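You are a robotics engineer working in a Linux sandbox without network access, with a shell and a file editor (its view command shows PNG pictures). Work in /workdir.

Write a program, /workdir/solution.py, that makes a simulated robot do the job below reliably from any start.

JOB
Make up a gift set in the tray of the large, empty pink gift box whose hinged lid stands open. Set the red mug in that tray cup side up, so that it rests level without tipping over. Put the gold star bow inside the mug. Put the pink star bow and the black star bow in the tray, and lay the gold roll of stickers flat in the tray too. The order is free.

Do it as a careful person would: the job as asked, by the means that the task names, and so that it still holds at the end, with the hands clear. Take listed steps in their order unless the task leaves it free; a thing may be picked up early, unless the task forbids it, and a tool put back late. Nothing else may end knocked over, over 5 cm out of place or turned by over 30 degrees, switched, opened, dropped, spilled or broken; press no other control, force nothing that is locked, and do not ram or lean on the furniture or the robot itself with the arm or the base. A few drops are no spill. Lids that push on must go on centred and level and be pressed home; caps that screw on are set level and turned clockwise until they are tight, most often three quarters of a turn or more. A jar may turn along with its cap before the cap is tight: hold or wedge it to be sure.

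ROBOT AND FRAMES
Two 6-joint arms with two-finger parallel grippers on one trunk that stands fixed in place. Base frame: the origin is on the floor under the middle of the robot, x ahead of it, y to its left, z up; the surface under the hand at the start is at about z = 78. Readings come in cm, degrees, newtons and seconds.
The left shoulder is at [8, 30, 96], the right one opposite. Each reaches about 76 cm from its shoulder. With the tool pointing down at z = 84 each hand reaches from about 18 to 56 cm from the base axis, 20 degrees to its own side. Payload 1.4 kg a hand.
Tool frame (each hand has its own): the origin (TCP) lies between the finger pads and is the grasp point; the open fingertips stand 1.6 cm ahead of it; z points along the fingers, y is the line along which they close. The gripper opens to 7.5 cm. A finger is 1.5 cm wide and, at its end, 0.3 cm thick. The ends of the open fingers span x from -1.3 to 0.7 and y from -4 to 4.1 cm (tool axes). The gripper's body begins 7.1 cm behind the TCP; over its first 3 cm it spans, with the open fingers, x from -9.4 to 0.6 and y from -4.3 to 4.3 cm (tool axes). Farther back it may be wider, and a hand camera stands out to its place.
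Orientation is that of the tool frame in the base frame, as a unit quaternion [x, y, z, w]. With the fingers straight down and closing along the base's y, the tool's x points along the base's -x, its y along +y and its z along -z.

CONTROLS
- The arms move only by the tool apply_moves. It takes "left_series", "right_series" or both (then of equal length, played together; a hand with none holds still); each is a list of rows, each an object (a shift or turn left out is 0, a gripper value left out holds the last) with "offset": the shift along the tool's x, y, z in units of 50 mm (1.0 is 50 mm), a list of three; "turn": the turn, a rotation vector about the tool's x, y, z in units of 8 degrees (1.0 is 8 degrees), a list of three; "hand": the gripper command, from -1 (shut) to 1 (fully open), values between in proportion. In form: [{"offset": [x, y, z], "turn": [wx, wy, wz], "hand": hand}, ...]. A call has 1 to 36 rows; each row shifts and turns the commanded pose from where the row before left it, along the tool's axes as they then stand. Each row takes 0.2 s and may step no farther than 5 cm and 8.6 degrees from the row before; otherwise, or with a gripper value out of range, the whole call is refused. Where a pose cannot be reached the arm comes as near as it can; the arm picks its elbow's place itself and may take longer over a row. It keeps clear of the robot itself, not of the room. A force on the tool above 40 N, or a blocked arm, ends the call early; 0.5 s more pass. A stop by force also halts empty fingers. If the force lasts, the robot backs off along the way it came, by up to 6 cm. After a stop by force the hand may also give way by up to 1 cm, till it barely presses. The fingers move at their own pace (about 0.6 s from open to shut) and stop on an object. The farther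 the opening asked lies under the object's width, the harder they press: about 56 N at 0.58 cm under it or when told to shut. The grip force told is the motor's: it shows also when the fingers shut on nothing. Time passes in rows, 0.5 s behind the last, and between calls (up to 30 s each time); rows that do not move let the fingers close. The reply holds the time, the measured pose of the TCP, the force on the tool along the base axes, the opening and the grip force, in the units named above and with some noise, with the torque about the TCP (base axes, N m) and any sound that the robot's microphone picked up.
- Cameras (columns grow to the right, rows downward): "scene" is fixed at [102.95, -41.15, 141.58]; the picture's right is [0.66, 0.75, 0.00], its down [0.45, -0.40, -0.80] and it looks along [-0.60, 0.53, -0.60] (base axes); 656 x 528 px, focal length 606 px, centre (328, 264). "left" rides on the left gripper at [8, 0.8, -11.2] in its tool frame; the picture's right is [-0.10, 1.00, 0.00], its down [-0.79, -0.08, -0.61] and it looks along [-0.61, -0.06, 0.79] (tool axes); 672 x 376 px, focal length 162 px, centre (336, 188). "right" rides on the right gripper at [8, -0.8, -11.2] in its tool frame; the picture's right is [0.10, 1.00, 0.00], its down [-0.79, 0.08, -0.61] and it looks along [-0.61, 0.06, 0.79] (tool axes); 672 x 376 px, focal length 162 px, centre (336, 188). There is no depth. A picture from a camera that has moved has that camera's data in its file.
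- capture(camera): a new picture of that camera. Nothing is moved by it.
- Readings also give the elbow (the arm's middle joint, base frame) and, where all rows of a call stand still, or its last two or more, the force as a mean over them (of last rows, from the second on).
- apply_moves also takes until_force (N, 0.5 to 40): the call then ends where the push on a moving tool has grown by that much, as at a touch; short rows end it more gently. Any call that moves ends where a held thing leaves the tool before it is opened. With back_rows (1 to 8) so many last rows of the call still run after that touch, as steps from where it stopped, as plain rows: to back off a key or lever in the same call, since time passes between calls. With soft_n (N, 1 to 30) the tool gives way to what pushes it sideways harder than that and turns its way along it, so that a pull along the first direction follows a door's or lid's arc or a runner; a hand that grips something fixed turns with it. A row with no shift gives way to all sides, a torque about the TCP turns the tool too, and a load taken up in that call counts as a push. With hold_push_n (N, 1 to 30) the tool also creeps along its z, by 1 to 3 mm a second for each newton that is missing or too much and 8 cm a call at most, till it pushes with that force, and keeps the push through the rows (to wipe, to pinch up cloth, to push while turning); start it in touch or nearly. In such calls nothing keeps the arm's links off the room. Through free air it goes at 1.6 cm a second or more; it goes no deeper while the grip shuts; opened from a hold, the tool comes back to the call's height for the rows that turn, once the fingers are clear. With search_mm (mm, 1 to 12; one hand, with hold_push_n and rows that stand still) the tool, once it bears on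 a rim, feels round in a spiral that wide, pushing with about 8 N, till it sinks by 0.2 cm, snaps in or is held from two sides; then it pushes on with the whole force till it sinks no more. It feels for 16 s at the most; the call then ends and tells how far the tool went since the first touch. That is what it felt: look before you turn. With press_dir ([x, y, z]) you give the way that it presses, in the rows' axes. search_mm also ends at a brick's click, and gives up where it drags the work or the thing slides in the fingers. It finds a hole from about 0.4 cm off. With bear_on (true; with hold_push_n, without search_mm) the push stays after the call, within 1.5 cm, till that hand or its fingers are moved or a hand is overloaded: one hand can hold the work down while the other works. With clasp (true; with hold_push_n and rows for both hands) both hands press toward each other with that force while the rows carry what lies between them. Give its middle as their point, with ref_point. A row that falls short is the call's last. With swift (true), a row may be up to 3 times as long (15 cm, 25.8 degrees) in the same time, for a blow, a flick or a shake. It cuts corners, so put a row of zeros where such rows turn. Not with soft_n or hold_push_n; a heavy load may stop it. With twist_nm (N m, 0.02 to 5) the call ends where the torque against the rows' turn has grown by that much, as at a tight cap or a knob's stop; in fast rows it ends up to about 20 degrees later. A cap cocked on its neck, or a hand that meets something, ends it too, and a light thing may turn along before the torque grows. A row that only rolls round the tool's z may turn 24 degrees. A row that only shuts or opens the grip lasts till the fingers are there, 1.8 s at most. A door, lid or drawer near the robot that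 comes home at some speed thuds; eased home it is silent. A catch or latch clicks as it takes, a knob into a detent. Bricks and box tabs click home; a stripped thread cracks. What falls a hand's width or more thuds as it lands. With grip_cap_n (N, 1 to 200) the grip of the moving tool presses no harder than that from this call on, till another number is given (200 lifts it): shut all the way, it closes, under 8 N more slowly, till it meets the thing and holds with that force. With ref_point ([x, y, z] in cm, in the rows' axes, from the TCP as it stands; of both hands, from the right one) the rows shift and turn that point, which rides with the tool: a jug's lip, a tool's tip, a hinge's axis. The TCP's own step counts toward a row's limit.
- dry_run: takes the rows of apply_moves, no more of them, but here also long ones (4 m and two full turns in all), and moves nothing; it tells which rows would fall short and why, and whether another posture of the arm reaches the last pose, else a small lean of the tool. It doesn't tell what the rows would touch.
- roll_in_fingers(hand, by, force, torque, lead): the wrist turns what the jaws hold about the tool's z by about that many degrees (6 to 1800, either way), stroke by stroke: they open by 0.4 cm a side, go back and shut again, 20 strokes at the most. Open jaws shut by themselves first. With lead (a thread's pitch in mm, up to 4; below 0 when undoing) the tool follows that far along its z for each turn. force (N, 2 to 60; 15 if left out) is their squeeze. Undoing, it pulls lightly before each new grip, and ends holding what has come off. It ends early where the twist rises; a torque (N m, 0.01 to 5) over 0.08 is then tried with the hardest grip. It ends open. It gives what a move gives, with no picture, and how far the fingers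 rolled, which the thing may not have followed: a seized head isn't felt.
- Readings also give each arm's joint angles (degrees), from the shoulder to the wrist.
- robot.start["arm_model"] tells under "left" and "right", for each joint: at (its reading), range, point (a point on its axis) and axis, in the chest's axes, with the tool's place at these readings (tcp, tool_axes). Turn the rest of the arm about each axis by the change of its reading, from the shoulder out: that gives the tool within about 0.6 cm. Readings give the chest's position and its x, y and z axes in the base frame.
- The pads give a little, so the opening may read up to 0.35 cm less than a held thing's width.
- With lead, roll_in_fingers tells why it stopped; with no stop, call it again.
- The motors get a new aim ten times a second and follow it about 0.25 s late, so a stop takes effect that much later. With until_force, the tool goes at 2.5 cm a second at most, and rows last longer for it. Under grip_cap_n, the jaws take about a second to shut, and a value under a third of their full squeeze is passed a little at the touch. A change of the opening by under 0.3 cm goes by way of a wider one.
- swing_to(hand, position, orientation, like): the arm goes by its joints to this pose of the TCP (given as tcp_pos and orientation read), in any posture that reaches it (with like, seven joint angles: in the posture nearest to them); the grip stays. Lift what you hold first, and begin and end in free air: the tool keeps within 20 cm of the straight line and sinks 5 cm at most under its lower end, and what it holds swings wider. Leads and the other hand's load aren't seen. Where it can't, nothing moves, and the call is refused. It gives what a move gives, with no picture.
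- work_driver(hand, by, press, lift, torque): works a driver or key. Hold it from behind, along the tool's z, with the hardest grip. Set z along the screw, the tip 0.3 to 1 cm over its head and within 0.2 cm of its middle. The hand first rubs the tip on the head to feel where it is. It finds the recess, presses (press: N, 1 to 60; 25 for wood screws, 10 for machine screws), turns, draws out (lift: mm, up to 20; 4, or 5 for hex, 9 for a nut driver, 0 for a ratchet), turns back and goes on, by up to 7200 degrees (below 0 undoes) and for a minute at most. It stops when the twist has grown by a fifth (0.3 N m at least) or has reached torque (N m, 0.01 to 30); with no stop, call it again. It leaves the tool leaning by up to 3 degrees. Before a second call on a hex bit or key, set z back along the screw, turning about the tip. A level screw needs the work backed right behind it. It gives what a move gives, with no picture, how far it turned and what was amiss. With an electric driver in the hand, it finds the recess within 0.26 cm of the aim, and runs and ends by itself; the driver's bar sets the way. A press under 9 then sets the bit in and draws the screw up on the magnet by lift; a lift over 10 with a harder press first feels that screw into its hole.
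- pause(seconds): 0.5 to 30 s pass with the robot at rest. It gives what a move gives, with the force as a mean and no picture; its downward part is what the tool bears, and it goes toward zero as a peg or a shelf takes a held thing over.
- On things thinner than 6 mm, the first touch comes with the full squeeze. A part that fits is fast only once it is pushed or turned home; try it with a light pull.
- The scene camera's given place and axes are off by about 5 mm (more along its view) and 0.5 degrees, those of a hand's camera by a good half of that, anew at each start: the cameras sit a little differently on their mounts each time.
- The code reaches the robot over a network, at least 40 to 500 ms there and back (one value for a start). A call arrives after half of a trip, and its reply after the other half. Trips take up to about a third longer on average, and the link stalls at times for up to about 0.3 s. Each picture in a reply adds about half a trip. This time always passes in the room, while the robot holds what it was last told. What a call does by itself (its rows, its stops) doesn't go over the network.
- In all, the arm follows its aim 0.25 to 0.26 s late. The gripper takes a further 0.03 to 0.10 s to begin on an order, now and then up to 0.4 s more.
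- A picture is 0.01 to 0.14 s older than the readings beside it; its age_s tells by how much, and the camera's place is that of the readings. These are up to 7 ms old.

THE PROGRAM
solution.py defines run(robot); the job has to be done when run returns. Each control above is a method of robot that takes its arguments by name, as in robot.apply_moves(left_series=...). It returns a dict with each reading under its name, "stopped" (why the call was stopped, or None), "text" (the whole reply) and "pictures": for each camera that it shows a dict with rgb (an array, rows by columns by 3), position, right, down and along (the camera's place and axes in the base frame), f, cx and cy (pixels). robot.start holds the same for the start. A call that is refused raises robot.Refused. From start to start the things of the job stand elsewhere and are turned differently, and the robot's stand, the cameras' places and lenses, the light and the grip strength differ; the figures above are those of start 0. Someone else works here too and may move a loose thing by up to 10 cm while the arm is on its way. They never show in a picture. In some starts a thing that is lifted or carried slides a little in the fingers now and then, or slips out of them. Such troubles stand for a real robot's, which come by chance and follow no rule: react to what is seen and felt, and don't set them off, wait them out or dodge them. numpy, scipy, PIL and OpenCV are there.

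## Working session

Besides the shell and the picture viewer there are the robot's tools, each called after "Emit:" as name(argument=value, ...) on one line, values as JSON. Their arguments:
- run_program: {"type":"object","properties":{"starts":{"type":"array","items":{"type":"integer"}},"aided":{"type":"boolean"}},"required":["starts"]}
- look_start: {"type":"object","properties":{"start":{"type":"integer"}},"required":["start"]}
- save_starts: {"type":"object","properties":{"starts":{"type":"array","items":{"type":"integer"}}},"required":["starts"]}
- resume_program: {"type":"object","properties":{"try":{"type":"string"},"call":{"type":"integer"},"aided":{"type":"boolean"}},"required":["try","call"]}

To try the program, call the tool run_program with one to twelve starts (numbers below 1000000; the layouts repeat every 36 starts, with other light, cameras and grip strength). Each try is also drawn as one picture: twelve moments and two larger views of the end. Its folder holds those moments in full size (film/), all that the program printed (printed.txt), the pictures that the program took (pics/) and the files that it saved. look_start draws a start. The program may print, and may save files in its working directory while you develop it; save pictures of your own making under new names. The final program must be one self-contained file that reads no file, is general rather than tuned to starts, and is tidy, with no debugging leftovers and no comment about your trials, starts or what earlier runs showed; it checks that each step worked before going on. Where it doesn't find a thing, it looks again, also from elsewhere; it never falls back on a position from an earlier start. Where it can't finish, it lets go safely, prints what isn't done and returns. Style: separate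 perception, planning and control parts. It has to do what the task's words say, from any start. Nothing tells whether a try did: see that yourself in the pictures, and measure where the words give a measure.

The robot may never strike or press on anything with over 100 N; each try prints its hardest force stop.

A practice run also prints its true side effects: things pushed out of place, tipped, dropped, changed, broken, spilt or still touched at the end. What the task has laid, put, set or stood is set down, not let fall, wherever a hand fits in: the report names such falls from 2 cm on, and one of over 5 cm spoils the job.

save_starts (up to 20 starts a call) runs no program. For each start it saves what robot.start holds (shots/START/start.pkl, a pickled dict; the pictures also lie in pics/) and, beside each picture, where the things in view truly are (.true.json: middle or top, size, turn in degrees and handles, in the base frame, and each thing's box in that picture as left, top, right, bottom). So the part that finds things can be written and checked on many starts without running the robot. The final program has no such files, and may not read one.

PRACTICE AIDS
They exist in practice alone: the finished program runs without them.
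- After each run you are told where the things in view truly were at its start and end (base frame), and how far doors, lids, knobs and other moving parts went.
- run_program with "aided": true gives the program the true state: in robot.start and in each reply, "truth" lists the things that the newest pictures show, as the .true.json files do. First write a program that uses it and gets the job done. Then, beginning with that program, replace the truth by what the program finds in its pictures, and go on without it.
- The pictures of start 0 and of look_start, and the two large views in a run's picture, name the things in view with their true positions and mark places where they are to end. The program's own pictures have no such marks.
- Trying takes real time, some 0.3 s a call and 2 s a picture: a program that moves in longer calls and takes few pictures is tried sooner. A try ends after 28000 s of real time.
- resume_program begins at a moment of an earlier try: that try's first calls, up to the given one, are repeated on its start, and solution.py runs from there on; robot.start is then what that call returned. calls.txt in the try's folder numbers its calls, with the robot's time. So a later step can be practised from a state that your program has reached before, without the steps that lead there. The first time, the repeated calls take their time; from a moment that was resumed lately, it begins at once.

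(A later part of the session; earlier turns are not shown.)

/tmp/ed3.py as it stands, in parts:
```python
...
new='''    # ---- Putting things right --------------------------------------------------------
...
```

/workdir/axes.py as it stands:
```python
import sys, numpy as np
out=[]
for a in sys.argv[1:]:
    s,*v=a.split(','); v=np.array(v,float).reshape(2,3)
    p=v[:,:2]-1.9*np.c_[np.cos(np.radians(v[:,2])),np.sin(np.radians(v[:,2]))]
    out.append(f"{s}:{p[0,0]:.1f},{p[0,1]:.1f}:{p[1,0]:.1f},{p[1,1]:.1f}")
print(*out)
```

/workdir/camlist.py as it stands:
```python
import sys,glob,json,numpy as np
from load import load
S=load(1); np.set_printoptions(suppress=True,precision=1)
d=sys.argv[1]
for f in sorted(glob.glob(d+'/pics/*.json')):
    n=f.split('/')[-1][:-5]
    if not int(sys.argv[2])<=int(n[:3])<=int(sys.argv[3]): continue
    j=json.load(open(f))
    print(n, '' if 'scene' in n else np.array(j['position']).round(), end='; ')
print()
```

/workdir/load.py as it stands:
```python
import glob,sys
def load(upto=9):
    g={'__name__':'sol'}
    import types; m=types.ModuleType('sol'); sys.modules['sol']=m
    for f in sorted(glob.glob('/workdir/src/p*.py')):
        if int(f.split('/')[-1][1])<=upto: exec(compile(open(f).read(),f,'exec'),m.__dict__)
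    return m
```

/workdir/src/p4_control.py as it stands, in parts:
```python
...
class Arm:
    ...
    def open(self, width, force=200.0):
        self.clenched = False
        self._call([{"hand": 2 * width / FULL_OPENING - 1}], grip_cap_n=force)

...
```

View /workdir/v/inmug.png

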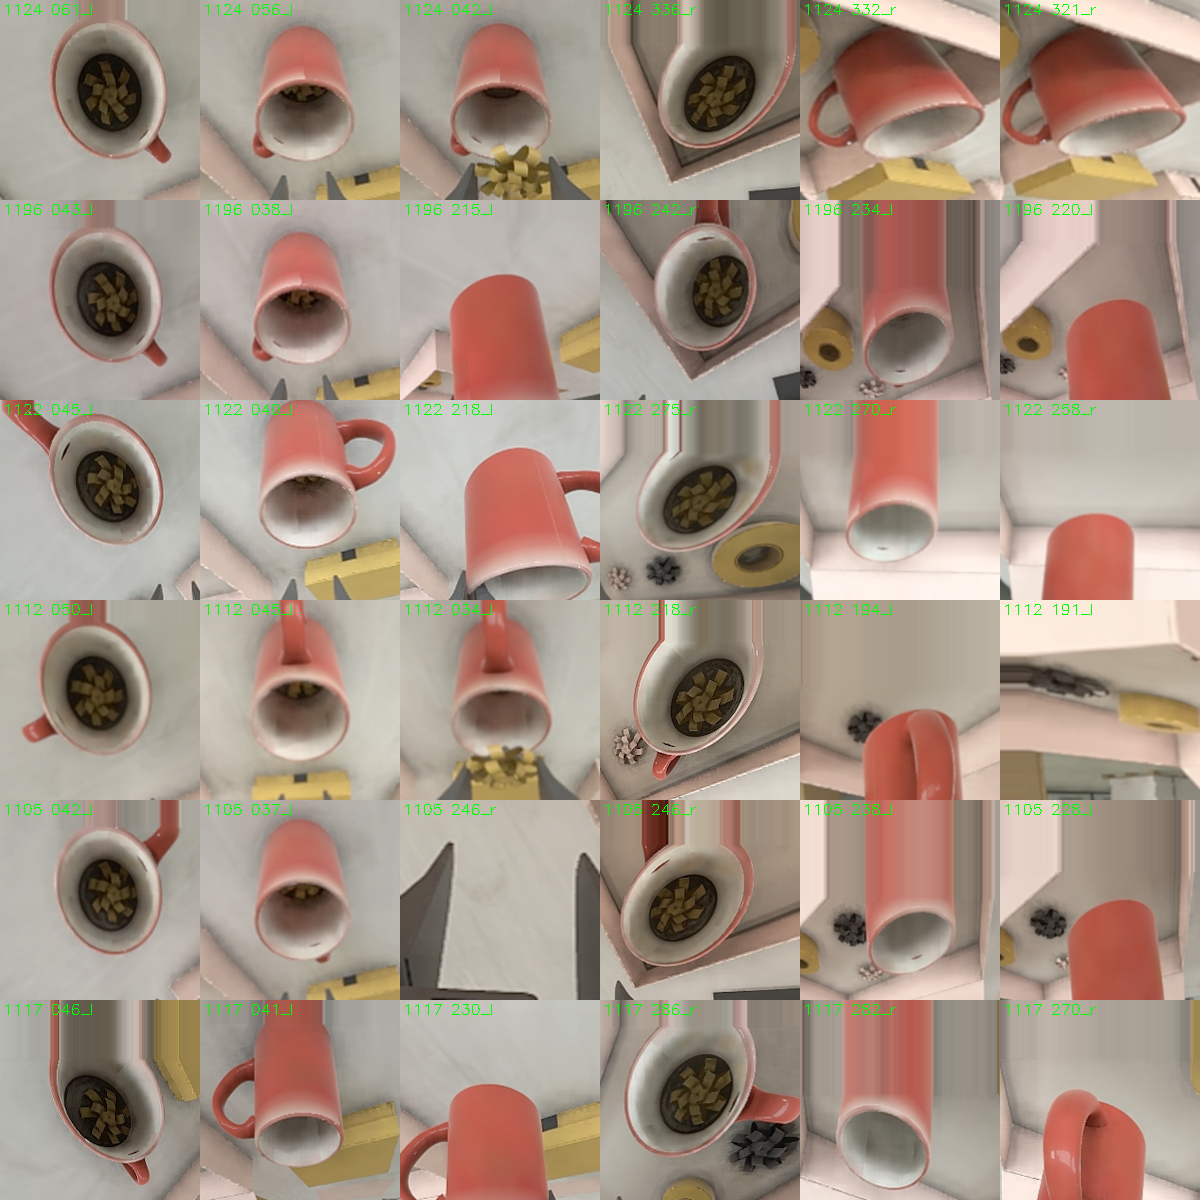

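Emit:
run_program(starts=[1200,1201,1202,1203,1204,1205,1206,1207,1208,1209,1210,1211])

```text
start 1200: the program ran to its end; ended at 290 s after 197 calls; force stops 0; side effects: none; picture: runs/070_start1200/film.png
truly, at the start (base frame, cm): mug middle [68.3, 22.1, 82.7], turned 56.0 degrees; pink large magnetic gift box tray top [72.0, -9.0, 78.2], turned -92.0 degrees; star bow middle [54.2, 19.2, 78.9], turned 138.0 degrees; star bow middle [44.2, 14.9, 78.9], turned 74.0 degrees; star bow middle [36.6, 28.1, 78.9], turned -101.0 degrees; seal sticker roll middle [49.2, -19.9, 79.5], turned -91.0 degrees; cord offcut middle [41.9, -27.0, 78.2]; black rag middle [42.4, -3.0, 78.2]; ribbon spool middle [63.0, 59.0, 79.4], turned -164.0 degrees; large magnetic gift box middle [72.0, -9.0, 81.5], turned -92.0 degrees; gold magnetic gift box ribbon tab middle [80.8, 25.0, 79.3], turned to 0.0 degrees (shut -150.0, open 150.0)
truly, at the end (base frame, cm): mug middle [68.1, 1.5, 83.0], turned 8.0 degrees; pink large magnetic gift box tray top [72.0, -9.0, 78.2], turned -92.0 degrees; star bow middle [66.1, 1.1, 79.9], turned 88.0 degrees; star bow middle [69.0, -19.7, 79.2], turned 12.0 degrees; star bow middle [63.0, -13.9, 79.2], turned -167.0 degrees; seal sticker roll middle [68.4, -7.3, 79.8], turned -104.0 degrees; cord offcut middle [41.9, -27.0, 78.2]; ribbon spool middle [63.0, 59.0, 79.4], turned -164.0 degrees; sliding gift box middle [61.0, 75.0, 80.2], turned -180.0 degrees
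truly, parts that move: gold magnetic gift box ribbon tab turns from -150 (shut) to 150 (open) degrees: 0 at the start, 0 to 0 on the way, 0 at the end; gold magnetic gift box lid turns from 0 (shut) to 125 (open) degrees: -0 at the start, -0 to -0 on the way, -0 at the end; pink sliding gift box ribbon tab turns from -150 (shut) to 150 (open) degrees: -0 at the start, -0 to -0 on the way, -0 at the end; pink sliding gift box drawer slides from 0 (shut) to 100 (open) mm: -0 at the start, -0 to -0 on the way, -0 at the end; pink large magnetic gift box lid turns from 0 (shut) to 125 (open) degrees: 125 at the start, 125 to 125 on the way, 125 at the end; pink large magnetic gift box ribbon tab turns from -150 (shut) to 150 (open) degrees: -124.6 at the start, -124.8 to -124.6 on the way, -124.8 at the end; pink magnetic gift box ribbon tab turns from -150 (shut) to 150 (open) degrees: 0 at the start, 0 to 0 on the way, 0 at the end
Setback: the gold star bow is not where it was
The gift set is made up.

start 1201: the program ran to its end; ended at 274 s after 188 calls; force stops 0; side effects: none; picture: runs/070_start1201/film.png
truly, at the start (base frame, cm): mug middle [67.9, 24.7, 82.7], turned -39.0 degrees; pink large magnetic gift box tray top [72.0, -9.0, 78.2], turned -92.0 degrees; star bow middle [42.4, 39.0, 78.9], turned 179.0 degrees; star bow middle [47.7, 21.9, 78.9], turned -19.0 degrees; star bow middle [27.8, 13.5, 78.9], turned 113.0 degrees; seal sticker roll middle [42.2, -20.9, 79.5], turned 147.0 degrees; cord offcut middle [41.9, -27.0, 78.2]; black rag middle [42.4, -3.0, 78.2]; ribbon spool middle [63.0, 59.0, 79.4], turned -164.0 degrees; large magnetic gift box middle [72.0, -9.0, 81.5], turned -92.0 degrees; gold magnetic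 gift box ribbon tab middle [80.8, 25.0, 79.3], turned to 0.0 degrees (shut -150.0, open 150.0)
truly, at the end (base frame, cm): mug middle [67.6, 0.7, 83.0], turned -33.0 degrees; pink large magnetic gift box tray top [71.9, -9.0, 78.2], turned -92.0 degrees; star bow middle [66.3, 1.7, 79.9], turned 166.0 degrees; star bow middle [69.6, -7.0, 79.2], turned -68.0 degrees; star bow middle [67.1, -12.1, 79.2], turned 84.0 degrees; seal sticker roll middle [68.8, -18.8, 79.8], turned 121.0 degrees; cord offcut middle [41.9, -27.0, 78.2]; ribbon spool middle [63.0, 59.0, 79.4], turned -164.0 degrees; sliding gift box middle [61.0, 75.0, 80.2], turned -180.0 degrees
truly, parts that move: gold magnetic gift box ribbon tab turns from -150 (shut) to 150 (open) degrees: 0 at the start, 0 to 0 on the way, 0 at the end; pink sliding gift box ribbon tab turns from -150 (shut) to 150 (open) degrees: -0 at the start, -0 to -0 on the way, -0 at the end; gold magnetic gift box lid turns from 0 (shut) to 125 (open) degrees: -0 at the start, -0 to -0 on the way, -0 at the end; pink sliding gift box drawer slides from 0 (shut) to 100 (open) mm: -0 at the start, -0 to -0 on the way, -0 at the end; pink large magnetic gift box lid turns from 0 (shut) to 125 (open) degrees: 125 at the start, 125 to 125 on the way, 125 at the end; pink large magnetic gift box ribbon tab turns from -150 (shut) to 150 (open) degrees: -124.6 at the start, -125.1 to -124.6 on the way, -125.1 at the end
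The gift set is made up.

start 1202: the program ran to its end; ended at 396 s after 247 calls; force stops 0; side effects: none; picture: runs/070_start1202/film.png
truly, at the start (base frame, cm): mug middle [72.9, 5.5, 82.7], turned 170.0 degrees; pink large magnetic gift box tray top [72.0, -19.0, 78.2], turned -92.0 degrees; star bow middle [49.3, 24.2, 78.9], turned 54.0 degrees; star bow middle [43.1, 13.6, 78.9], turned 102.0 degrees; star bow middle [33.8, 22.5, 78.9], turned -106.0 degrees; seal sticker roll middle [53.4, -40.2, 79.5], turned 17.0 degrees; cord offcut middle [41.9, -37.0, 78.2]; black rag middle [42.4, -13.0, 78.2]; ribbon spool middle [63.0, 49.0, 79.4], turned -164.0 degrees; large magnetic gift box middle [72.0, -19.0, 81.5], turned -92.0 degrees; sliding gift box middle [61.0, 65.0, 80.2], turned -180.0 degrees
truly, at the end (base frame, cm): mug middle [69.6, -25.4, 83.0], turned 159.0 degrees; pink large magnetic gift box tray top [72.0, -19.0, 78.2], turned -92.0 degrees; star bow middle [64.5, -29.5, 79.2], turned 57.0 degrees; star bow middle [67.7, -16.8, 79.2], turned -156.0 degrees; seal sticker roll middle [68.1, -9.1, 79.8], turned 28.0 degrees; cord offcut middle [41.9, -37.0, 78.2]; sliding gift box middle [61.0, 65.0, 80.2], turned -180.0 degrees; ribbon spool middle [63.0, 49.0, 79.4], turned -164.0 degrees; smoothing block middle [61.0, 82.0, 79.1], turned -100.0 degrees
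truly, parts that move: pink sliding gift box ribbon tab turns from -150 (shut) to 150 (open) degrees: -0 at the start, -0 to -0 on the way, -0 at the end; gold magnetic gift box lid turns from 0 (shut) to 125 (open) degrees: -0 at the start, -0 to -0 on the way, -0 at the end; gold magnetic gift box ribbon tab turns from -150 (shut) to 150 (open) degrees: 0 at the start, 0 to 0 on the way, 0 at the end; pink sliding gift box drawer slides from 0 (shut) to 100 (open) mm: -0 at the start, -0 to -0 on the way, -0 at the end; pink large magnetic gift box lid turns from 0 (shut) to 125 (open) degrees: 125 at the start, 125 to 125 on the way, 125 at the end; pink large magnetic gift box ribbon tab turns from -150 (shut) to 150 (open) degrees: -124.6 at the start, -124.6 to -124.6 on the way, -124.6 at the end
Setback: the gold star bow is not where it was
Setback: the red mug slipped out
The gift set is made up.

start 1203: the program ran to its end; ended at 256 s after 167 calls; force stops 0; side effects: none; picture: runs/070_start1203/film.png
truly, at the start (base frame, cm): mug middle [73.2, -15.2, 82.7], turned 154.0 degrees; pink large magnetic gift box tray top [77.0, -44.0, 78.2], turned -92.0 degrees; star bow middle [51.9, 4.3, 78.9], turned -41.0 degrees; star bow middle [55.9, -16.9, 78.9], turned 94.0 degrees; star bow middle [36.9, -23.7, 78.9], turned 21.0 degrees; seal sticker roll middle [47.6, -52.0, 79.5], turned -65.0 degrees; black rag middle [47.4, -38.0, 78.2]; sliding gift box middle [66.0, 40.0, 80.2], turned -180.0 degrees; ribbon spool middle [68.0, 24.0, 79.4], turned -164.0 degrees; cord offcut middle [46.9, -62.0, 78.2]; smoothing block middle [66.0, 57.0, 79.1], turned -100.0 degrees; pink magnetic gift box ribbon tab middle [78.3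, 38.0, 79.6], turned to 0.0 degrees (shut -150.0, open 150.0); large magnetic gift box middle [77.0, -44.0, 81.5], turned -92.0 degrees
truly, at the end (base frame, cm): mug middle [71.1, -53.5, 83.0], turned 121.0 degrees; pink large magnetic gift box tray top [77.0, -44.0, 78.2], turned -92.0 degrees; star bow middle [72.6, -55.3, 79.9], turned -99.0 degrees; star bow middle [70.8, -37.3, 79.2], turned 70.0 degrees; star bow middle [74.8, -31.8, 79.2], turned 7.0 degrees; seal sticker roll middle [72.8, -45.2, 79.8], turned -29.0 degrees; cord offcut middle [46.9, -62.0, 78.2]; black rag middle [47.4, -38.0, 78.2]; smoothing block middle [66.0, 57.0, 79.1], turned -100.0 degrees; sliding gift box middle [66.0, 40.0, 80.2], turned -180.0 degrees
truly, parts that move: pink magnetic gift box ribbon tab turns from -150 (shut) to 150 (open) degrees: 0 at the start, 0 to 0 on the way, 0 at the end; gold magnetic gift box ribbon tab turns from -150 (shut) to 150 (open) degrees: 0 at the start, 0 to 0 on the way, 0 at the end; pink sliding gift box ribbon tab turns from -150 (shut) to 150 (open) degrees: -0 at the start, -0 to -0 on the way, -0 at the end; gold magnetic gift box lid turns from 0 (shut) to 125 (open) degrees: -0 at the start, -0 to -0 on the way, -0 at the end; pink large magnetic gift box lid turns from 0 (shut) to 125 (open) degrees: 125 at the start, 125 to 125 on the way, 125 at the end; pink sliding gift box drawer slides from 0 (shut) to 100 (open) mm: -0 at the start, -0 to -0 on the way, -0 at the end; pink large magnetic gift box ribbon tab turns from -150 (shut) to 150 (open) degrees: -124.6 at the start, -124.6 to -124.6 on the way, -124.6 at the end
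The gift set is made up.

start 1204: the program ran to its end; ended at 309 s after 192 calls; force stops 0; side effects: none; picture: runs/070_start1204/film.png
truly, at the start (base frame, cm): mug middle [59.2, 18.4, 82.7], turned 172.0 degrees; pink large magnetic gift box tray top [72.0, -9.0, 78.2], turned -92.0 degrees; star bow middle [47.7, 16.1, 78.9], turned 152.0 degrees; star bow middle [37.2, 15.5, 78.9], turned -105.0 degrees; star bow middle [29.3, 35.2, 78.9], turned -5.0 degrees; seal sticker roll middle [38.6, -22.1, 79.5], turned -91.0 degrees; cord offcut middle [41.9, -27.0, 78.2]; black rag middle [42.4, -3.0, 78.2]; ribbon spool middle [63.0, 59.0, 79.4], turned -164.0 degrees; large magnetic gift box middle [72.0, -9.0, 81.5], turned -92.0 degrees; gold magnetic gift box ribbon tab middle [80.8, 25.0, 79.3], turned to 0.0 degrees (shut -150.0, open 150.0)
truly, at the end (base frame, cm): mug middle [66.3, 1.1, 83.0], turned -145.0 degrees; pink large magnetic gift box tray top [72.0, -9.0, 78.2], turned -92.0 degrees; star bow middle [67.2, 2.1, 79.9], turned 152.0 degrees; star bow middle [64.4, -13.9, 79.2], turned -161.0 degrees; star bow middle [69.1, -19.8, 79.2], turned -88.0 degrees; seal sticker roll middle [69.5, -7.5, 79.8], turned -86.0 degrees; ribbon spool middle [63.0, 59.0, 79.4], turned -164.0 degrees; cord offcut middle [41.9, -27.0, 78.2]; sliding gift box middle [61.0, 75.0, 80.2], turned -180.0 degrees
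truly, parts that move: gold magnetic gift box ribbon tab turns from -150 (shut) to 150 (open) degrees: 0 at the start, 0 to 0 on the way, 0 at the end; gold magnetic gift box lid turns from 0 (shut) to 125 (open) degrees: -0 at the start, -0 to -0 on the way, -0 at the end; pink large magnetic gift box lid turns from 0 (shut) to 125 (open) degrees: 125 at the start, 125 to 125 on the way, 125 at the end; pink sliding gift box ribbon tab turns from -150 (shut) to 150 (open) degrees: -0 at the start, -0 to -0 on the way, -0 at the end; pink sliding gift box drawer slides from 0 (shut) to 100 (open) mm: -0 at the start, -0 to -0 on the way, -0 at the end; pink large magnetic gift box ribbon tab turns from -150 (shut) to 150 (open) degrees: -124.6 at the start, -124.6 to -124.6 on the way, -124.6 at the end
Setback: the black star bow is not where it was
The gift set is made up.

start 1205: the program ran to its end; ended at 382 s after 251 calls; force stops 0; side effects: none; picture: runs/070_start1205/film.png
truly, at the start (base frame, cm): mug middle [70.3, 26.0, 82.7], turned 47.0 degrees; pink large magnetic gift box tray top [77.0, -14.0, 78.2], turned -92.0 degrees; star bow middle [54.6, 25.4, 78.9], turned 136.0 degrees; star bow middle [51.1, 5.6, 78.9], turned 65.0 degrees; star bow middle [43.6, 16.7, 78.9], turned -7.0 degrees; seal sticker roll middle [47.8, -24.5, 79.5], turned 38.0 degrees; cord offcut middle [46.9, -32.0, 78.2]; black rag middle [47.4, -8.0, 78.2]; ribbon spool middle [68.0, 54.0, 79.4], turned -164.0 degrees; large magnetic gift box middle [77.0, -14.0, 81.5], turned -92.0 degrees
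truly, at the end (base frame, cm): mug middle [71.8, -4.1, 83.0], turned -21.0 degrees; pink large magnetic gift box tray top [77.0, -14.0, 78.2], turned -92.0 degrees; star bow middle [69.9, -4.0, 79.9], turned 69.0 degrees; star bow middle [74.2, -26.0, 79.2], turned 6.0 degrees; star bow middle [73.5, -19.1, 79.2], turned -68.0 degrees; seal sticker roll middle [73.1, -11.0, 79.8], turned 65.0 degrees; cord offcut middle [46.9, -32.0, 78.2]
truly, parts that move: gold magnetic gift box ribbon tab turns from -150 (shut) to 150 (open) degrees: 0 at the start, 0 to 0 on the way, 0 at the end; gold magnetic gift box lid turns from 0 (shut) to 125 (open) degrees: -0 at the start, -0 to -0 on the way, -0 at the end; pink sliding gift box ribbon tab turns from -150 (shut) to 150 (open) degrees: -0 at the start, -0 to -0 on the way, -0 at the end; pink sliding gift box drawer slides from 0 (shut) to 100 (open) mm: -0 at the start, -0 to -0 on the way, -0 at the end; pink large magnetic gift box lid turns from 0 (shut) to 125 (open) degrees: 125 at the start, 125 to 125 on the way, 125 at the end; pink large magnetic gift box ribbon tab turns from -150 (shut) to 150 (open) degrees: -124.6 at the start, -124.6 to -124.6 on the way, -124.6 at the end
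The gift set is made up.

start 1206: the program ran to its end; ended at 349 s after 192 calls; force stops 0; side effects: none; picture: runs/070_start1206/film.png
truly, at the start (base frame, cm): mug middle [53.2, 22.7, 82.7], turned 118.0 degrees; pink large magnetic gift box tray top [67.0, -14.0, 78.2], turned -92.0 degrees; star bow middle [28.0, 27.6, 78.9], turned 4.0 degrees; star bow middle [47.3, 10.4, 78.9], turned -66.0 degrees; star bow middle [27.5, 17.8, 78.9], turned -111.0 degrees; seal sticker roll middle [32.2, -25.3, 79.5], turned 107.0 degrees; cord offcut middle [36.9, -32.0, 78.2]; black rag middle [37.4, -8.0, 78.2]; ribbon spool middle [58.0, 54.0, 79.4], turned -164.0 degrees; large magnetic gift box middle [67.0, -14.0, 81.5], turned -92.0 degrees; gold magnetic gift box ribbon tab middle [75.8, 20.0, 79.3], turned to 0.0 degrees (shut -150.0, open 150.0); pink sliding gift box ribbon tab middle [78.4, 44.0, 80.3], turned to -0.0 degrees (shut -150.0, open 150.0); gold magnetic gift box lid middle [80.8, 20.0, 82.9], turned to -0.0 degrees (shut 0.0, open 125.0); sliding gift box middle [56.0, 70.0, 80.2], turned -180.0 degrees; magnetic gift box middle [82.0, 20.0, 80.5], turned -90.0 degrees
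truly, at the end (base frame, cm): mug middle [61.8, -4.9, 83.0], turned 54.0 degrees; pink large magnetic gift box tray top [67.0, -14.0, 78.2], turned -92.0 degrees; star bow middle [63.6, -14.4, 79.2], turned -97.0 degrees; star bow middle [61.9, -23.0, 79.2], turned -162.0 degrees; seal sticker roll middle [73.3, -21.4, 79.8], turned 63.0 degrees; cord offcut middle [36.9, -32.0, 78.2]; ribbon spool middle [58.0, 54.0, 79.4], turned -164.0 degrees; sliding gift box middle [56.0, 70.0, 80.2], turned -180.0 degrees; pink magnetic gift box ribbon tab middle [68.3, 68.0, 79.6], turned to 0.0 degrees (shut -150.0, open 150.0); smoothing block middle [56.0, 87.0, 79.1], turned -100.0 degrees
truly, parts that move: gold magnetic gift box ribbon tab turns from -150 (shut) to 150 (open) degrees: 0 at the start, 0 to 0 on the way, 0 at the end; pink sliding gift box ribbon tab turns from -150 (shut) to 150 (open) degrees: -0 at the start, -0 to -0 on the way, -0 at the end; gold magnetic gift box lid turns from 0 (shut) to 125 (open) degrees: -0 at the start, -0 to -0 on the way, -0 at the end; pink sliding gift box drawer slides from 0 (shut) to 100 (open) mm: -0 at the start, -0 to -0 on the way, -0 at the end; pink large magnetic gift box lid turns from 0 (shut) to 125 (open) degrees: 125 at the start, 125 to 125 on the way, 125 at the end; pink large magnetic gift box ribbon tab turns from -150 (shut) to 150 (open) degrees: -124.6 at the start, -124.7 to -124.6 on the way, -124.7 at the end; pink magnetic gift box ribbon tab turns from -150 (shut) to 150 (open) degrees: 0 at the start, 0 to 0 on the way, 0 at the end
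The gift set is made up.

start 1207: the program ran to its end; ended at 288 s after 177 calls; force stops 0; side effects: none; picture: runs/070_start1207/film.png
truly, at the start (base frame, cm): mug middle [58.5, -25.2, 82.7], turned -121.0 degrees; pink large magnetic gift box tray top [51.6, -57.3, 78.2], turned -137.0 degrees; star bow middle [63.8, -12.2, 78.9], turned -61.0 degrees; star bow middle [40.9, -19.2, 78.9], turned -29.0 degrees; star bow middle [50.2, 1.3, 78.9], turned -12.0 degrees; seal sticker roll middle [27.6, -45.7, 79.5], turned -179.0 degrees; black rag middle [34.9, -32.1, 78.2]; cord offcut middle [17.6, -48.7, 78.2]; large magnetic gift box middle [51.6, -57.3, 81.5], turned -137.0 degrees; gold magnetic gift box ribbon tab middle [81.8, -39.4, 79.3], turned to 0.0 degrees (shut -150.0, open 150.0)
truly, at the end (base frame, cm): mug middle [53.5, -46.7, 83.0], turned -143.0 degrees; pink large magnetic gift box tray top [51.6, -57.3, 78.2], turned -137.0 degrees; star bow middle [54.8, -45.6, 79.9], turned -74.0 degrees; star bow middle [41.5, -60.3, 79.2], turned -84.0 degrees; star bow middle [47.6, -66.7, 79.2], turned -86.0 degrees; seal sticker roll middle [49.9, -55.6, 79.8], turned -175.0 degrees; cord offcut middle [17.6, -48.7, 78.2]; large magnetic gift box middle [51.6, -57.3, 81.5], turned -137.0 degrees; black rag middle [34.9, -32.1, 78.2]; pink large magnetic gift box lid middle [65.8, -72.5, 96.8], turned to 125.0 degrees (shut 0.0, open 125.0)
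truly, parts that move: gold magnetic gift box ribbon tab turns from -150 (shut) to 150 (open) degrees: 0 at the start, 0 to 0 on the way, 0 at the end; pink large magnetic gift box lid turns from 0 (shut) to 125 (open) degrees: 125 at the start, 125 to 125 on the way, 125 at the end; gold magnetic gift box lid turns from 0 (shut) to 125 (open) degrees: -0 at the start, -0 to -0 on the way, -0 at the end; pink sliding gift box ribbon tab turns from -150 (shut) to 150 (open) degrees: -0 at the start, -0 to -0 on the way, -0 at the end; pink large magnetic gift box ribbon tab turns from -150 (shut) to 150 (open) degrees: -124.6 at the start, -124.6 to -124.6 on the way, -124.6 at the end
The gift set is made up.

start 1208: the program ran to its end; ended at 256 s after 169 calls; force stops 0; side effects: none; picture: runs/070_start1208/film.png
truly, at the start (base frame, cm): mug middle [64.0, -16.0, 82.7], turned 118.0 degrees; pink large magnetic gift box tray top [72.0, -49.0, 78.2], turned -92.0 degrees; star bow middle [55.1, -0.2, 78.9], turned 69.0 degrees; star bow middle [49.7, -20.9, 78.9], turned -115.0 degrees; star bow middle [33.8, -24.0, 78.9], turned 75.0 degrees; seal sticker roll middle [39.0, -56.3, 79.5], turned -86.0 degrees; black rag middle [42.4, -43.0, 78.2]; sliding gift box middle [61.0, 35.0, 80.2], turned -180.0 degrees; ribbon spool middle [63.0, 19.0, 79.4], turned -164.0 degrees; smoothing block middle [61.0, 52.0, 79.1], turned -100.0 degrees; pink magnetic gift box ribbon tab middle [73.3, 33.0, 79.6], turned to 0.0 degrees (shut -150.0, open 150.0); large magnetic gift box middle [72.0, -49.0, 81.5], turned -92.0 degrees; cord offcut middle [41.9, -67.0, 78.2]; pink magnetic gift box lid middle [79.6, 33.0, 83.9], turned to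 -0.0 degrees (shut 0.0, open 125.0); magnetic gift box middle [81.0, 33.0, 81.0], turned -90.0 degrees; gold magnetic gift box ribbon tab middle [80.8, -15.0, 79.3], turned to 0.0 degrees (shut -150.0, open 150.0)
truly, at the end (base frame, cm): mug middle [66.6, -58.5, 83.0], turned 49.0 degrees; pink large magnetic gift box tray top [72.0, -49.0, 78.2], turned -92.0 degrees; star bow middle [65.6, -59.7, 79.9], turned -27.0 degrees; star bow middle [64.4, -38.1, 79.2], turned -132.0 degrees; star bow middle [70.9, -42.6, 79.2], turned 31.0 degrees; seal sticker roll middle [68.0, -49.9, 79.8], turned -25.0 degrees; cord offcut middle [41.9, -67.0, 78.2]; black rag middle [42.4, -43.0, 78.2]; smoothing block middle [61.0, 52.0, 79.1], turned -100.0 degrees; sliding gift box middle [61.0, 35.0, 80.2], turned -180.0 degrees; large magnetic gift box middle [72.0, -49.0, 81.5], turned -92.0 degrees
truly, parts that move: pink magnetic gift box ribbon tab turns from -150 (shut) to 150 (open) degrees: 0 at the start, 0 to 0 on the way, 0 at the end; pink magnetic gift box lid turns from 0 (shut) to 125 (open) degrees: -0 at the start, -0 to -0 on the way, -0 at the end; gold magnetic gift box ribbon tab turns from -150 (shut) to 150 (open) degrees: 0 at the start, 0 to 0 on the way, 0 at the end; pink sliding gift box ribbon tab turns from -150 (shut) to 150 (open) degrees: -0 at the start, -0 to -0 on the way, -0 at the end; gold magnetic gift box lid turns from 0 (shut) to 125 (open) degrees: -0 at the start, -0 to -0 on the way, -0 at the end; pink sliding gift box drawer slides from 0 (shut) to 100 (open) mm: -0 at the start, -0 to -0 on the way, -0 at the end; pink large magnetic gift box lid turns from 0 (shut) to 125 (open) degrees: 125 at the start, 125 to 125 on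 the way, 125 at the end; pink large magnetic gift box ribbon tab turns from -150 (shut) to 150 (open) degrees: -124.6 at the start, -124.6 to -124.6 on the way, -124.6 at the end
The gift set is made up.

start 1209: the program ran to its end; ended at 299 s after 205 calls; force stops 0; side effects: none; picture: runs/070_start1209/film.png
truly, at the start (base frame, cm): mug middle [65.6, 19.9, 82.7], turned -158.0 degrees; pink large magnetic gift box tray top [77.0, -14.0, 78.2], turned -92.0 degrees; star bow middle [49.4, 38.6, 78.9], turned 42.0 degrees; star bow middle [54.1, 10.6, 78.9], turned -24.0 degrees; star bow middle [34.8, 11.6, 78.9], turned -61.0 degrees; seal sticker roll middle [45.1, -23.3, 79.5], turned -67.0 degrees; cord offcut middle [46.9, -32.0, 78.2]; black rag middle [47.4, -8.0, 78.2]; ribbon spool middle [68.0, 54.0, 79.4], turned -164.0 degrees; large magnetic gift box middle [77.0, -14.0, 81.5], turned -92.0 degrees
truly, at the end (base frame, cm): mug middle [70.3, -5.8, 83.0], turned 78.0 degrees; pink large magnetic gift box tray top [77.0, -14.0, 78.2], turned -92.0 degrees; star bow middle [72.4, -20.5, 79.2], turned -60.0 degrees; star bow middle [73.6, -26.3, 79.2], turned -131.0 degrees; seal sticker roll middle [74.4, -13.4, 79.8], turned -83.0 degrees; cord offcut middle [46.9, -32.0, 78.2]; ribbon spool middle [68.0, 54.0, 79.4], turned -164.0 degrees
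truly, parts that move: pink magnetic gift box ribbon tab turns from -150 (shut) to 150 (open) degrees: 0 at the start, 0 to 0 on the way, 0 at the end; pink sliding gift box ribbon tab turns from -150 (shut) to 150 (open) degrees: -0 at the start, -0 to -0 on the way, -0 at the end; gold magnetic gift box ribbon tab turns from -150 (shut) to 150 (open) degrees: 0 at the start, 0 to 0 on the way, 0 at the end; gold magnetic gift box lid turns from 0 (shut) to 125 (open) degrees: -0 at the start, -0 to -0 on the way, -0 at the end; pink sliding gift box drawer slides from 0 (shut) to 100 (open) mm: -0 at the start, -0 to -0 on the way, -0 at the end; pink large magnetic gift box lid turns from 0 (shut) to 125 (open) degrees: 125 at the start, 125 to 125 on the way, 125 at the end; pink large magnetic gift box ribbon tab turns from -150 (shut) to 150 (open) degrees: -124.6 at the start, -124.6 to -124.6 on the way, -124.6 at the end
The gift set is made up.

start 1210: the program ran to its end; ended at 393 s after 226 calls; force stops 0; side effects: none; picture: runs/070_start1210/film.png
truly, at the start (base frame, cm): mug middle [57.0, 18.9, 82.7], turned 34.0 degrees; pink large magnetic gift box tray top [72.0, -14.0, 78.2], turned -92.0 degrees; star bow middle [47.3, 29.3, 78.9], turned 180.0 degrees; star bow middle [30.5, 13.6, 78.9], turned -154.0 degrees; star bow middle [38.1, 27.4, 78.9], turned 98.0 degrees; seal sticker roll middle [31.5, -23.1, 79.5], turned -48.0 degrees; cord offcut middle [41.9, -32.0, 78.2]; black rag middle [42.4, -8.0, 78.2]; ribbon spool middle [63.0, 54.0, 79.4], turned -164.0 degrees; large magnetic gift box middle [72.0, -14.0, 81.5], turned -92.0 degrees; gold magnetic gift box ribbon tab middle [80.8, 20.0, 79.3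], turned to 0.0 degrees (shut -150.0, open 150.0)
truly, at the end (base frame, cm): mug middle [68.0, -3.1, 83.0], turned 0.0 degrees; pink large magnetic gift box tray top [72.0, -14.0, 78.2], turned -92.0 degrees; star bow middle [66.1, -3.3, 79.9], turned 138.0 degrees; star bow middle [67.8, -19.4, 79.2], turned 153.0 degrees; star bow middle [65.5, -26.1, 79.2], turned 1.0 degrees; seal sticker roll middle [68.0, -11.0, 79.8], turned -103.0 degrees; cord offcut middle [41.9, -32.0, 78.2]; sliding gift box middle [61.0, 70.0, 80.2], turned -180.0 degrees; ribbon spool middle [63.0, 54.0, 79.4], turned -164.0 degrees
truly, parts that move: gold magnetic gift box ribbon tab turns from -150 (shut) to 150 (open) degrees: 0 at the start, 0 to 0 on the way, 0 at the end; pink sliding gift box ribbon tab turns from -150 (shut) to 150 (open) degrees: -0 at the start, -0 to -0 on the way, -0 at the end; gold magnetic gift box lid turns from 0 (shut) to 125 (open) degrees: -0 at the start, -0 to -0 on the way, -0 at the end; pink magnetic gift box ribbon tab turns from -150 (shut) to 150 (open) degrees: 0 at the start, 0 to 0 on the way, 0 at the end; pink large magnetic gift box lid turns from 0 (shut) to 125 (open) degrees: 125 at the start, 125 to 125 on the way, 125 at the end; pink large magnetic gift box ribbon tab turns from -150 (shut) to 150 (open) degrees: -124.6 at the start, -124.6 to -124.6 on the way, -124.6 at the end
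Setback: the pink star bow is not where it was
The gift set is made up.

start 1211: the program ran to its end; ended at 377 s after 212 calls; force stops 0; side effects: none; picture: runs/070_start1211/film.png
truly, at the start (base frame, cm): mug middle [63.2, 19.7, 82.7], turned -159.0 degrees; pink large magnetic gift box tray top [67.0, -9.0, 78.2], turned -92.0 degrees; star bow middle [38.1, 42.5, 78.9], turned 169.0 degrees; star bow middle [35.5, 14.8, 78.9], turned -116.0 degrees; star bow middle [38.9, 33.9, 78.9], turned 23.0 degrees; seal sticker roll middle [26.9, -21.3, 79.5], turned 98.0 degrees; cord offcut middle [36.9, -27.0, 78.2]; black rag middle [37.4, -3.0, 78.2]; ribbon spool middle [58.0, 59.0, 79.4], turned -164.0 degrees; large magnetic gift box middle [67.0, -9.0, 81.5], turned -92.0 degrees; gold magnetic gift box ribbon tab middle [75.8, 25.0, 79.3], turned to 0.0 degrees (shut -150.0, open 150.0); gold magnetic gift box lid middle [80.8, 25.0, 82.9], turned to -0.0 degrees (shut 0.0, open 125.0); magnetic gift box middle [82.0, 25.0, 80.5], turned -90.0 degrees
truly, at the end (base frame, cm): mug middle [62.8, 0.9, 83.0], turned -141.0 degrees; pink large magnetic gift box tray top [67.0, -9.0, 78.2], turned -92.0 degrees; star bow middle [64.5, 2.2, 79.9], turned 167.0 degrees; star bow middle [73.2, -18.5, 79.2], turned -154.0 degrees; star bow middle [61.1, -17.9, 79.2], turned -65.0 degrees; seal sticker roll middle [61.5, -8.6, 79.8], turned 22.0 degrees; ribbon spool middle [58.0, 59.0, 79.4], turned -164.0 degrees; cord offcut middle [36.9, -27.0, 78.2]
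truly, parts that move: gold magnetic gift box ribbon tab turns from -150 (shut) to 150 (open) degrees: 0 at the start, 0 to 0 on the way, 0 at the end; gold magnetic gift box lid turns from 0 (shut) to 125 (open) degrees: -0 at the start, -0 to -0 on the way, -0 at the end; pink magnetic gift box ribbon tab turns from -150 (shut) to 150 (open) degrees: 0 at the start, 0 to 0 on the way, 0 at the end; pink sliding gift box ribbon tab turns from -150 (shut) to 150 (open) degrees: -0 at the start, -0 to -0 on the way, -0 at the end; pink sliding gift box drawer slides from 0 (shut) to 100 (open) mm: -0 at the start, -0 to -0 on the way, -0 at the end; pink large magnetic gift box lid turns from 0 (shut) to 125 (open) degrees: 125 at the start, 125 to 125 on the way, 125 at the end; pink large magnetic gift box ribbon tab turns from -150 (shut) to 150 (open) degrees: -124.6 at the start, -124.6 to -124.6 on the way, -124.6 at the end; pink magnetic gift box lid turns from 0 (shut) to 125 (open) degrees: -0 at the start, -0 to -0 on the way, -0 at the end
Setback: the pink star bow is not where it was
The gift set is made up.
```

```bash
cd /workdir && python3 inmug.py 070 $(python3 axes.py 1202,72.9,5.5,170,69.6,-25.4,159 1206,53.2,22.7,118,61.8,-4.9,54 1209,65.6,19.9,-158,70.3,-5.8,78); cat runs/070_start1202/printed.txt; ls runs/070_start1202 runs/070_start1202/film; tail -70 runs/070_start1202/calls.txt | cut -c1-160
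```

```text
Setback: the gold star bow is not where it was
Setback: the red mug slipped out
The gift set is made up.
runs/070_start1202:
calls.txt
film
film.png
pics
printed.txt
solution.py

runs/070_start1202/film:
00_0s.png
01_22s.png
02_46s.png
03_68s.png
04_97s.png
05_117s.png
06_160s.png
07_194s.png
08_237s.png
09_290s.png
10_353s.png
11_396s.png
178 270.0 s apply_moves
179 270.9 s apply_moves
180 272.0 s apply_moves
181 272.9 s apply_moves
182 275.6 s apply_moves
183 276.9 s apply_moves
184 277.1 s capture
185 285.6 s apply_moves
186 287.1 s apply_moves
187 288.0 s swing_to
188 288.2 s capture
189 289.4 s apply_moves
190 290.4 s apply_moves
191 291.2 s apply_moves
192 292.1 s apply_moves
193 293.8 s apply_moves
194 294.9 s apply_moves
195 296.2 s apply_moves
196 297.3 s apply_moves
197 297.5 s capture
198 298.2 s capture
199 303.2 s apply_moves
200 304.1 s swing_to
201 305.2 s apply_moves
202 310.4 s apply_moves
203 311.4 s swing_to
204 311.5 s capture
205 312.9 s apply_moves
206 313.1 s capture
207 314.5 s apply_moves
208 315.4 s apply_moves
209 316.3 s apply_moves
210 317.4 s apply_moves
211 318.3 s apply_moves
212 319.2 s apply_moves
213 320.1 s apply_moves
214 321.8 s apply_moves
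215 322.8 s apply_moves
216 324.9 s apply_moves
217 326.2 s apply_moves
218 326.4 s capture
219 335.0 s apply_moves
220 342.9 s apply_moves
221 344.2 s apply_moves
222 345.1 s swing_to
223 345.4 s capture
224 346.7 s apply_moves
225 348.0 s apply_moves
226 348.9 s apply_moves
227 349.8 s apply_moves
228 350.8 s apply_moves
229 351.7 s apply_moves
230 353.4 s apply_moves
231 354.6 s apply_moves
232 356.2 s apply_moves
233 357.9 s apply_moves
234 358.1 s capture
235 358.8 s capture
236 365.1 s apply_moves
237 366.0 s swing_to
238 366.2 s capture
239 374.8 s apply_moves
240 377.1 s apply_moves
241 378.0 s swing_to
242 378.2 s capture
243 385.9 s apply_moves
244 386.9 s swing_to
245 387.0 s capture
246 394.8 s apply_moves
247 395.7 s swing_to
```

View /workdir/v/inmug.png

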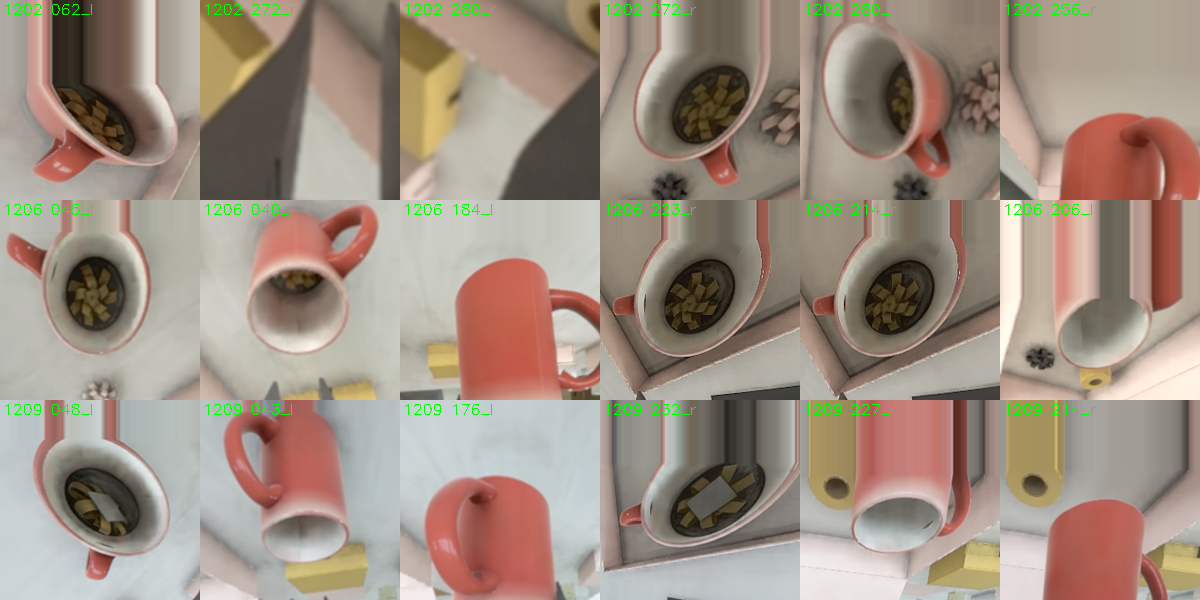

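View /workdir/runs/070_start1202/film.png

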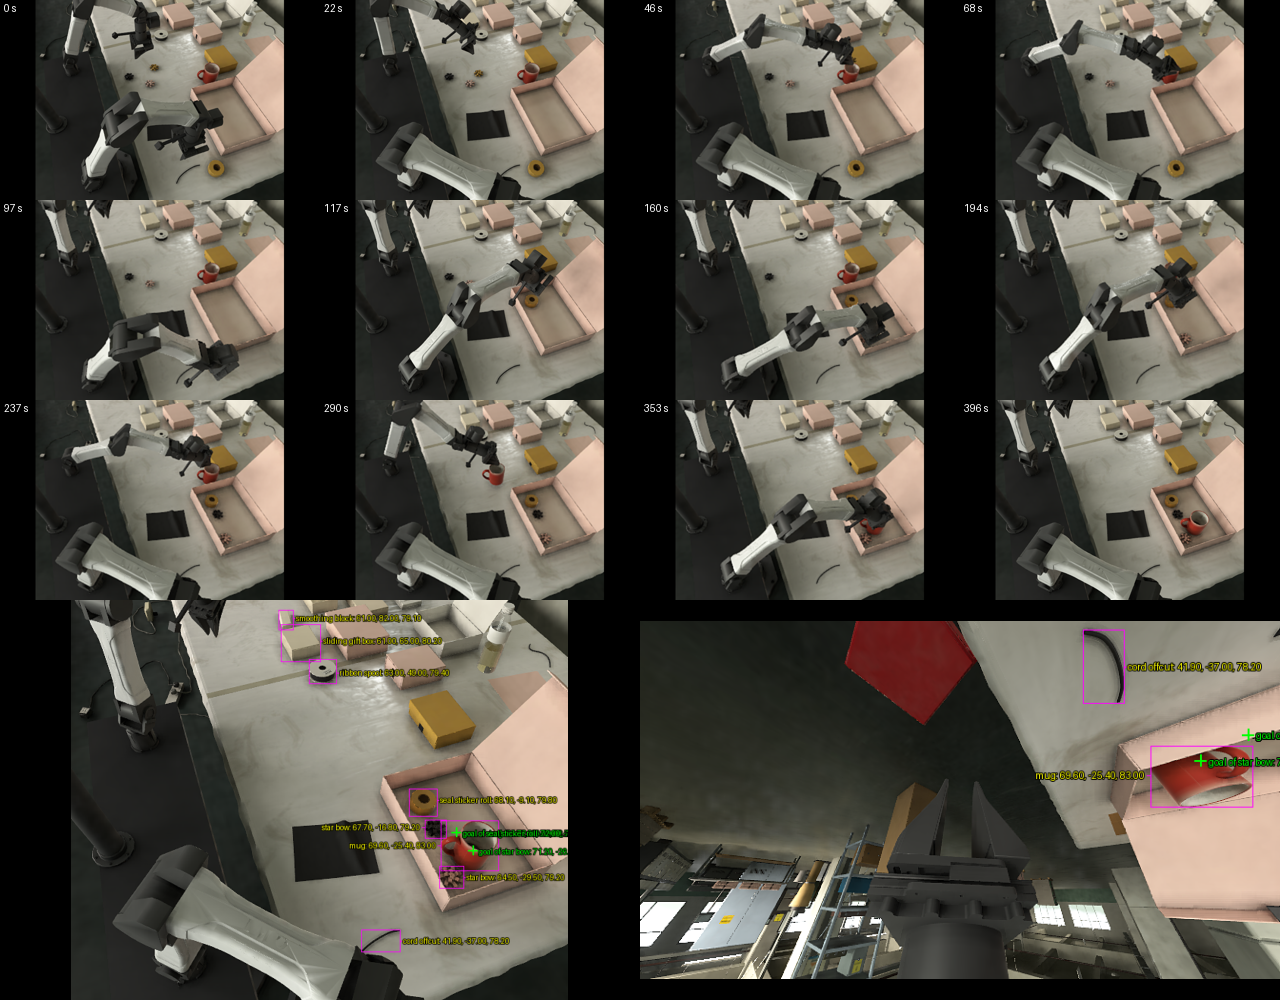

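```bash
cd /workdir && sed -n 140,180p runs/070_start1202/calls.txt | tr '\n' ';'; echo; python3 camlist.py runs/070_start1202 165 235; echo; cat runs/069_start1124/printed.txt; python3 camlist.py runs/069_start1124 130 270; wc -l solution.py
```

```text
140 203.1 s apply_moves;141 204.0 s apply_moves;142 205.1 s apply_moves;143 206.4 s apply_moves;144 208.5 s apply_moves;145 208.8 s capture;146 209.3 s capture;147 215.6 s apply_moves;148 216.5 s swing_to;149 217.4 s apply_moves;150 224.2 s apply_moves;151 225.2 s swing_to;152 225.5 s capture;153 226.9 s apply_moves;154 228.2 s apply_moves;155 228.4 s capture;156 229.8 s apply_moves;157 230.7 s apply_moves;158 231.8 s apply_moves;159 232.8 s apply_moves;160 233.8 s apply_moves;161 234.7 s apply_moves;162 235.7 s apply_moves;163 237.0 s apply_moves;164 237.9 s apply_moves;165 240.6 s apply_moves;166 241.7 s apply_moves;167 241.9 s capture;168 244.4 s apply_moves;169 252.4 s apply_moves;170 260.4 s apply_moves;171 262.9 s apply_moves;172 263.8 s swing_to;173 264.0 s capture;174 265.9 s apply_moves;175 266.1 s capture;176 267.7 s apply_moves;177 268.6 s apply_moves;178 270.0 s apply_moves;179 270.9 s apply_moves;180 272.0 s apply_moves;
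171_right [ 52. -21.  97.]; 172_scene ; 179_left [61.  9. 90.]; 182_left [60.  9. 89.]; 195_scene ; 202_left [62. 14. 89.]; 204_left [63. 14. 89.]; 214_left [62. 15. 92.]; 218_left [45. 18. 90.]; 228_left [45. 18. 91.]; 229_scene ; 235_right [43.  5. 92.]; 

Setback: the gold roll of stickers is not where it was
Setback: the fingers met something over the black star bow
Setback: the fingers met something over the black star bow
Setback: the fingers met something over the black star bow
Setback: the fingers met something over the black star bow
The gift set is made up.
140_right [ 53. -26.  95.]; 141_scene ; 148_left [ 15.  15. 105.]; 151_left [14. 16. 96.]; 160_scene ; 164_left [ 14.  14. 105.]; 166_left [14. 14. 96.]; 175_scene ; 182_right [ 15.  14. 104.]; 184_right [16. 15. 95.]; 190_scene ; 198_left [41. 27. 95.]; 200_left [42. 27. 93.]; 210_left [41. 27. 96.]; 215_left [43.  2. 99.]; 227_left [ 43.   2. 101.]; 228_scene ; 231_scene ; 236_scene ; 241_left [ 28.  24. 109.]; 245_left [ 14.  16. 105.]; 248_left [14. 16. 95.]; 255_scene ; 258_scene ; 263_scene ; 268_left [ 27.  24. 109.]; 
2555 solution.py
```

```bash
cd /workdir && python3 - <<'E'
from PIL import Image, ImageDraw
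import glob
def sheet(paths,out,cols=3,w=520):
    ims=[]
    for p in paths:
        im=Image.open(p).convert('RGB'); im=im.resize((w,int(im.height*w/im.width))); ImageDraw.Draw(im).text((4,4),p.split('/')[-1],fill=(0,255,0)); ims.append(im)
    h=max(i.height for i in ims); rows=(len(ims)+cols-1)//cols
    S=Image.new('RGB',(cols*w,rows*h))
    for k,i in enumerate(ims): S.paste(i,((k%cols)*w,(k//cols)*h))
    S.save(out)
d='runs/070_start1202/pics/'
sheet([d+n+'.png' for n in ['179_left','182_left','195_scene','202_left','214_left','229_scene']],'v/s1202.png')
d='runs/069_start1124/pics/'
sheet([d+n+'.png' for n in ['148_left','151_left','160_scene','166_left','184_right','248_left']],'v/s1124.png')
E
python3 camlist.py runs/069_start1124 268 300; sed -n 120,260p runs/069_start1124/calls.txt | awk '{printf "%s:%s:%s ", $1,$2,substr($4,1,1)}'
```

```text
268_left [ 27.  24. 109.]; 272_left [ 14.  14. 104.]; 274_left [14. 14. 96.]; 288_left [ 21.  15. 103.]; 298_left [ 22.  16. 105.]; 299_scene ; 
120:169.0:c 121:176.0:a 122:176.9:s 123:178.0:a 124:181.5:a 125:182.4:s 126:182.6:c 127:183.7:a 128:185.1:a 129:185.3:c 130:186.4:a 131:187.3:a 132:188.2:a 133:189.0:a 134:189.9:a 135:190.8:a 136:192.8:a 137:193.0:c 138:195.9:a 139:197.7:a 140:198.6:s 141:198.7:c 142:200.5:a 143:200.7:c 144:201.8:a 145:202.6:a 146:203.5:a 147:204.4:a 148:205.3:a 149:206.1:a 150:208.2:a 151:208.4:c 152:213.6:a 153:214.5:s 154:215.6:a 155:221.1:a 156:221.9:s 157:222.1:c 158:223.9:a 159:224.0:c 160:225.2:a 161:226.0:a 162:226.9:a 163:227.8:a 164:230.2:a 165:230.4:c 166:232.3:s 167:237.6:a 168:238.4:s 169:239.5:a 170:244.1:a 171:244.9:s 172:245.1:c 173:246.3:a 174:246.4:c 175:247.7:a 176:248.5:a 177:249.4:a 178:250.3:a 179:251.1:a 180:252.2:a 181:253.1:a 182:254.9:a 183:256.0:a 184:256.1:c 185:264.5:a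 186:270.2:a 187:271.1:s 188:271.2:c 189:273.4:a 190:274.3:a 191:275.1:a 192:276.0:a 193:276.9:a 194:277.7:a 195:279.2:a 196:280.3:a 197:281.7:a 198:283.8:a 199:284.0:c 200:284.6:c 201:291.4:a 202:292.3:s 203:292.5:c 204:294.9:a 205:295.7:s 206:297.7:a 207:298.6:s 208:298.7:c 209:301.3:a 210:302.2:s 211:306.1:a 212:307.0:s 213:307.2:c 214:310.4:a 215:312.6:a 216:313.4:s 217:313.6:c 218:315.3:a 219:315.5:c 220:316.6:a 221:317.5:a 222:318.3:a 223:319.2:a 224:320.1:a 225:322.1:a 226:322.3:c 227:326.1:a 228:327.0:s 229:327.2:c 230:329.6:a 231:330.4:s 232:332.4:a 233:333.2:s 234:333.4:c 235:335.8:a 236:336.7:s 237:340.6:a 238:341.5:s 239:341.6:c 240:344.3:a 241:346.5:a 242:347.4:s 243:347.6:c 244:349.3:a 245:349.5:c 246:350.6:a 247:351.5:a 248:352.4:a 249:353.2:a 250:354.1:a 251:355.0:a 252:357.2:a 253:358.1:a 254:359.3:a 255:361.0:a 256:363.8:a 257:364.7:s 258:364.9:c 259:366.6:a 260:367.5:a 
```

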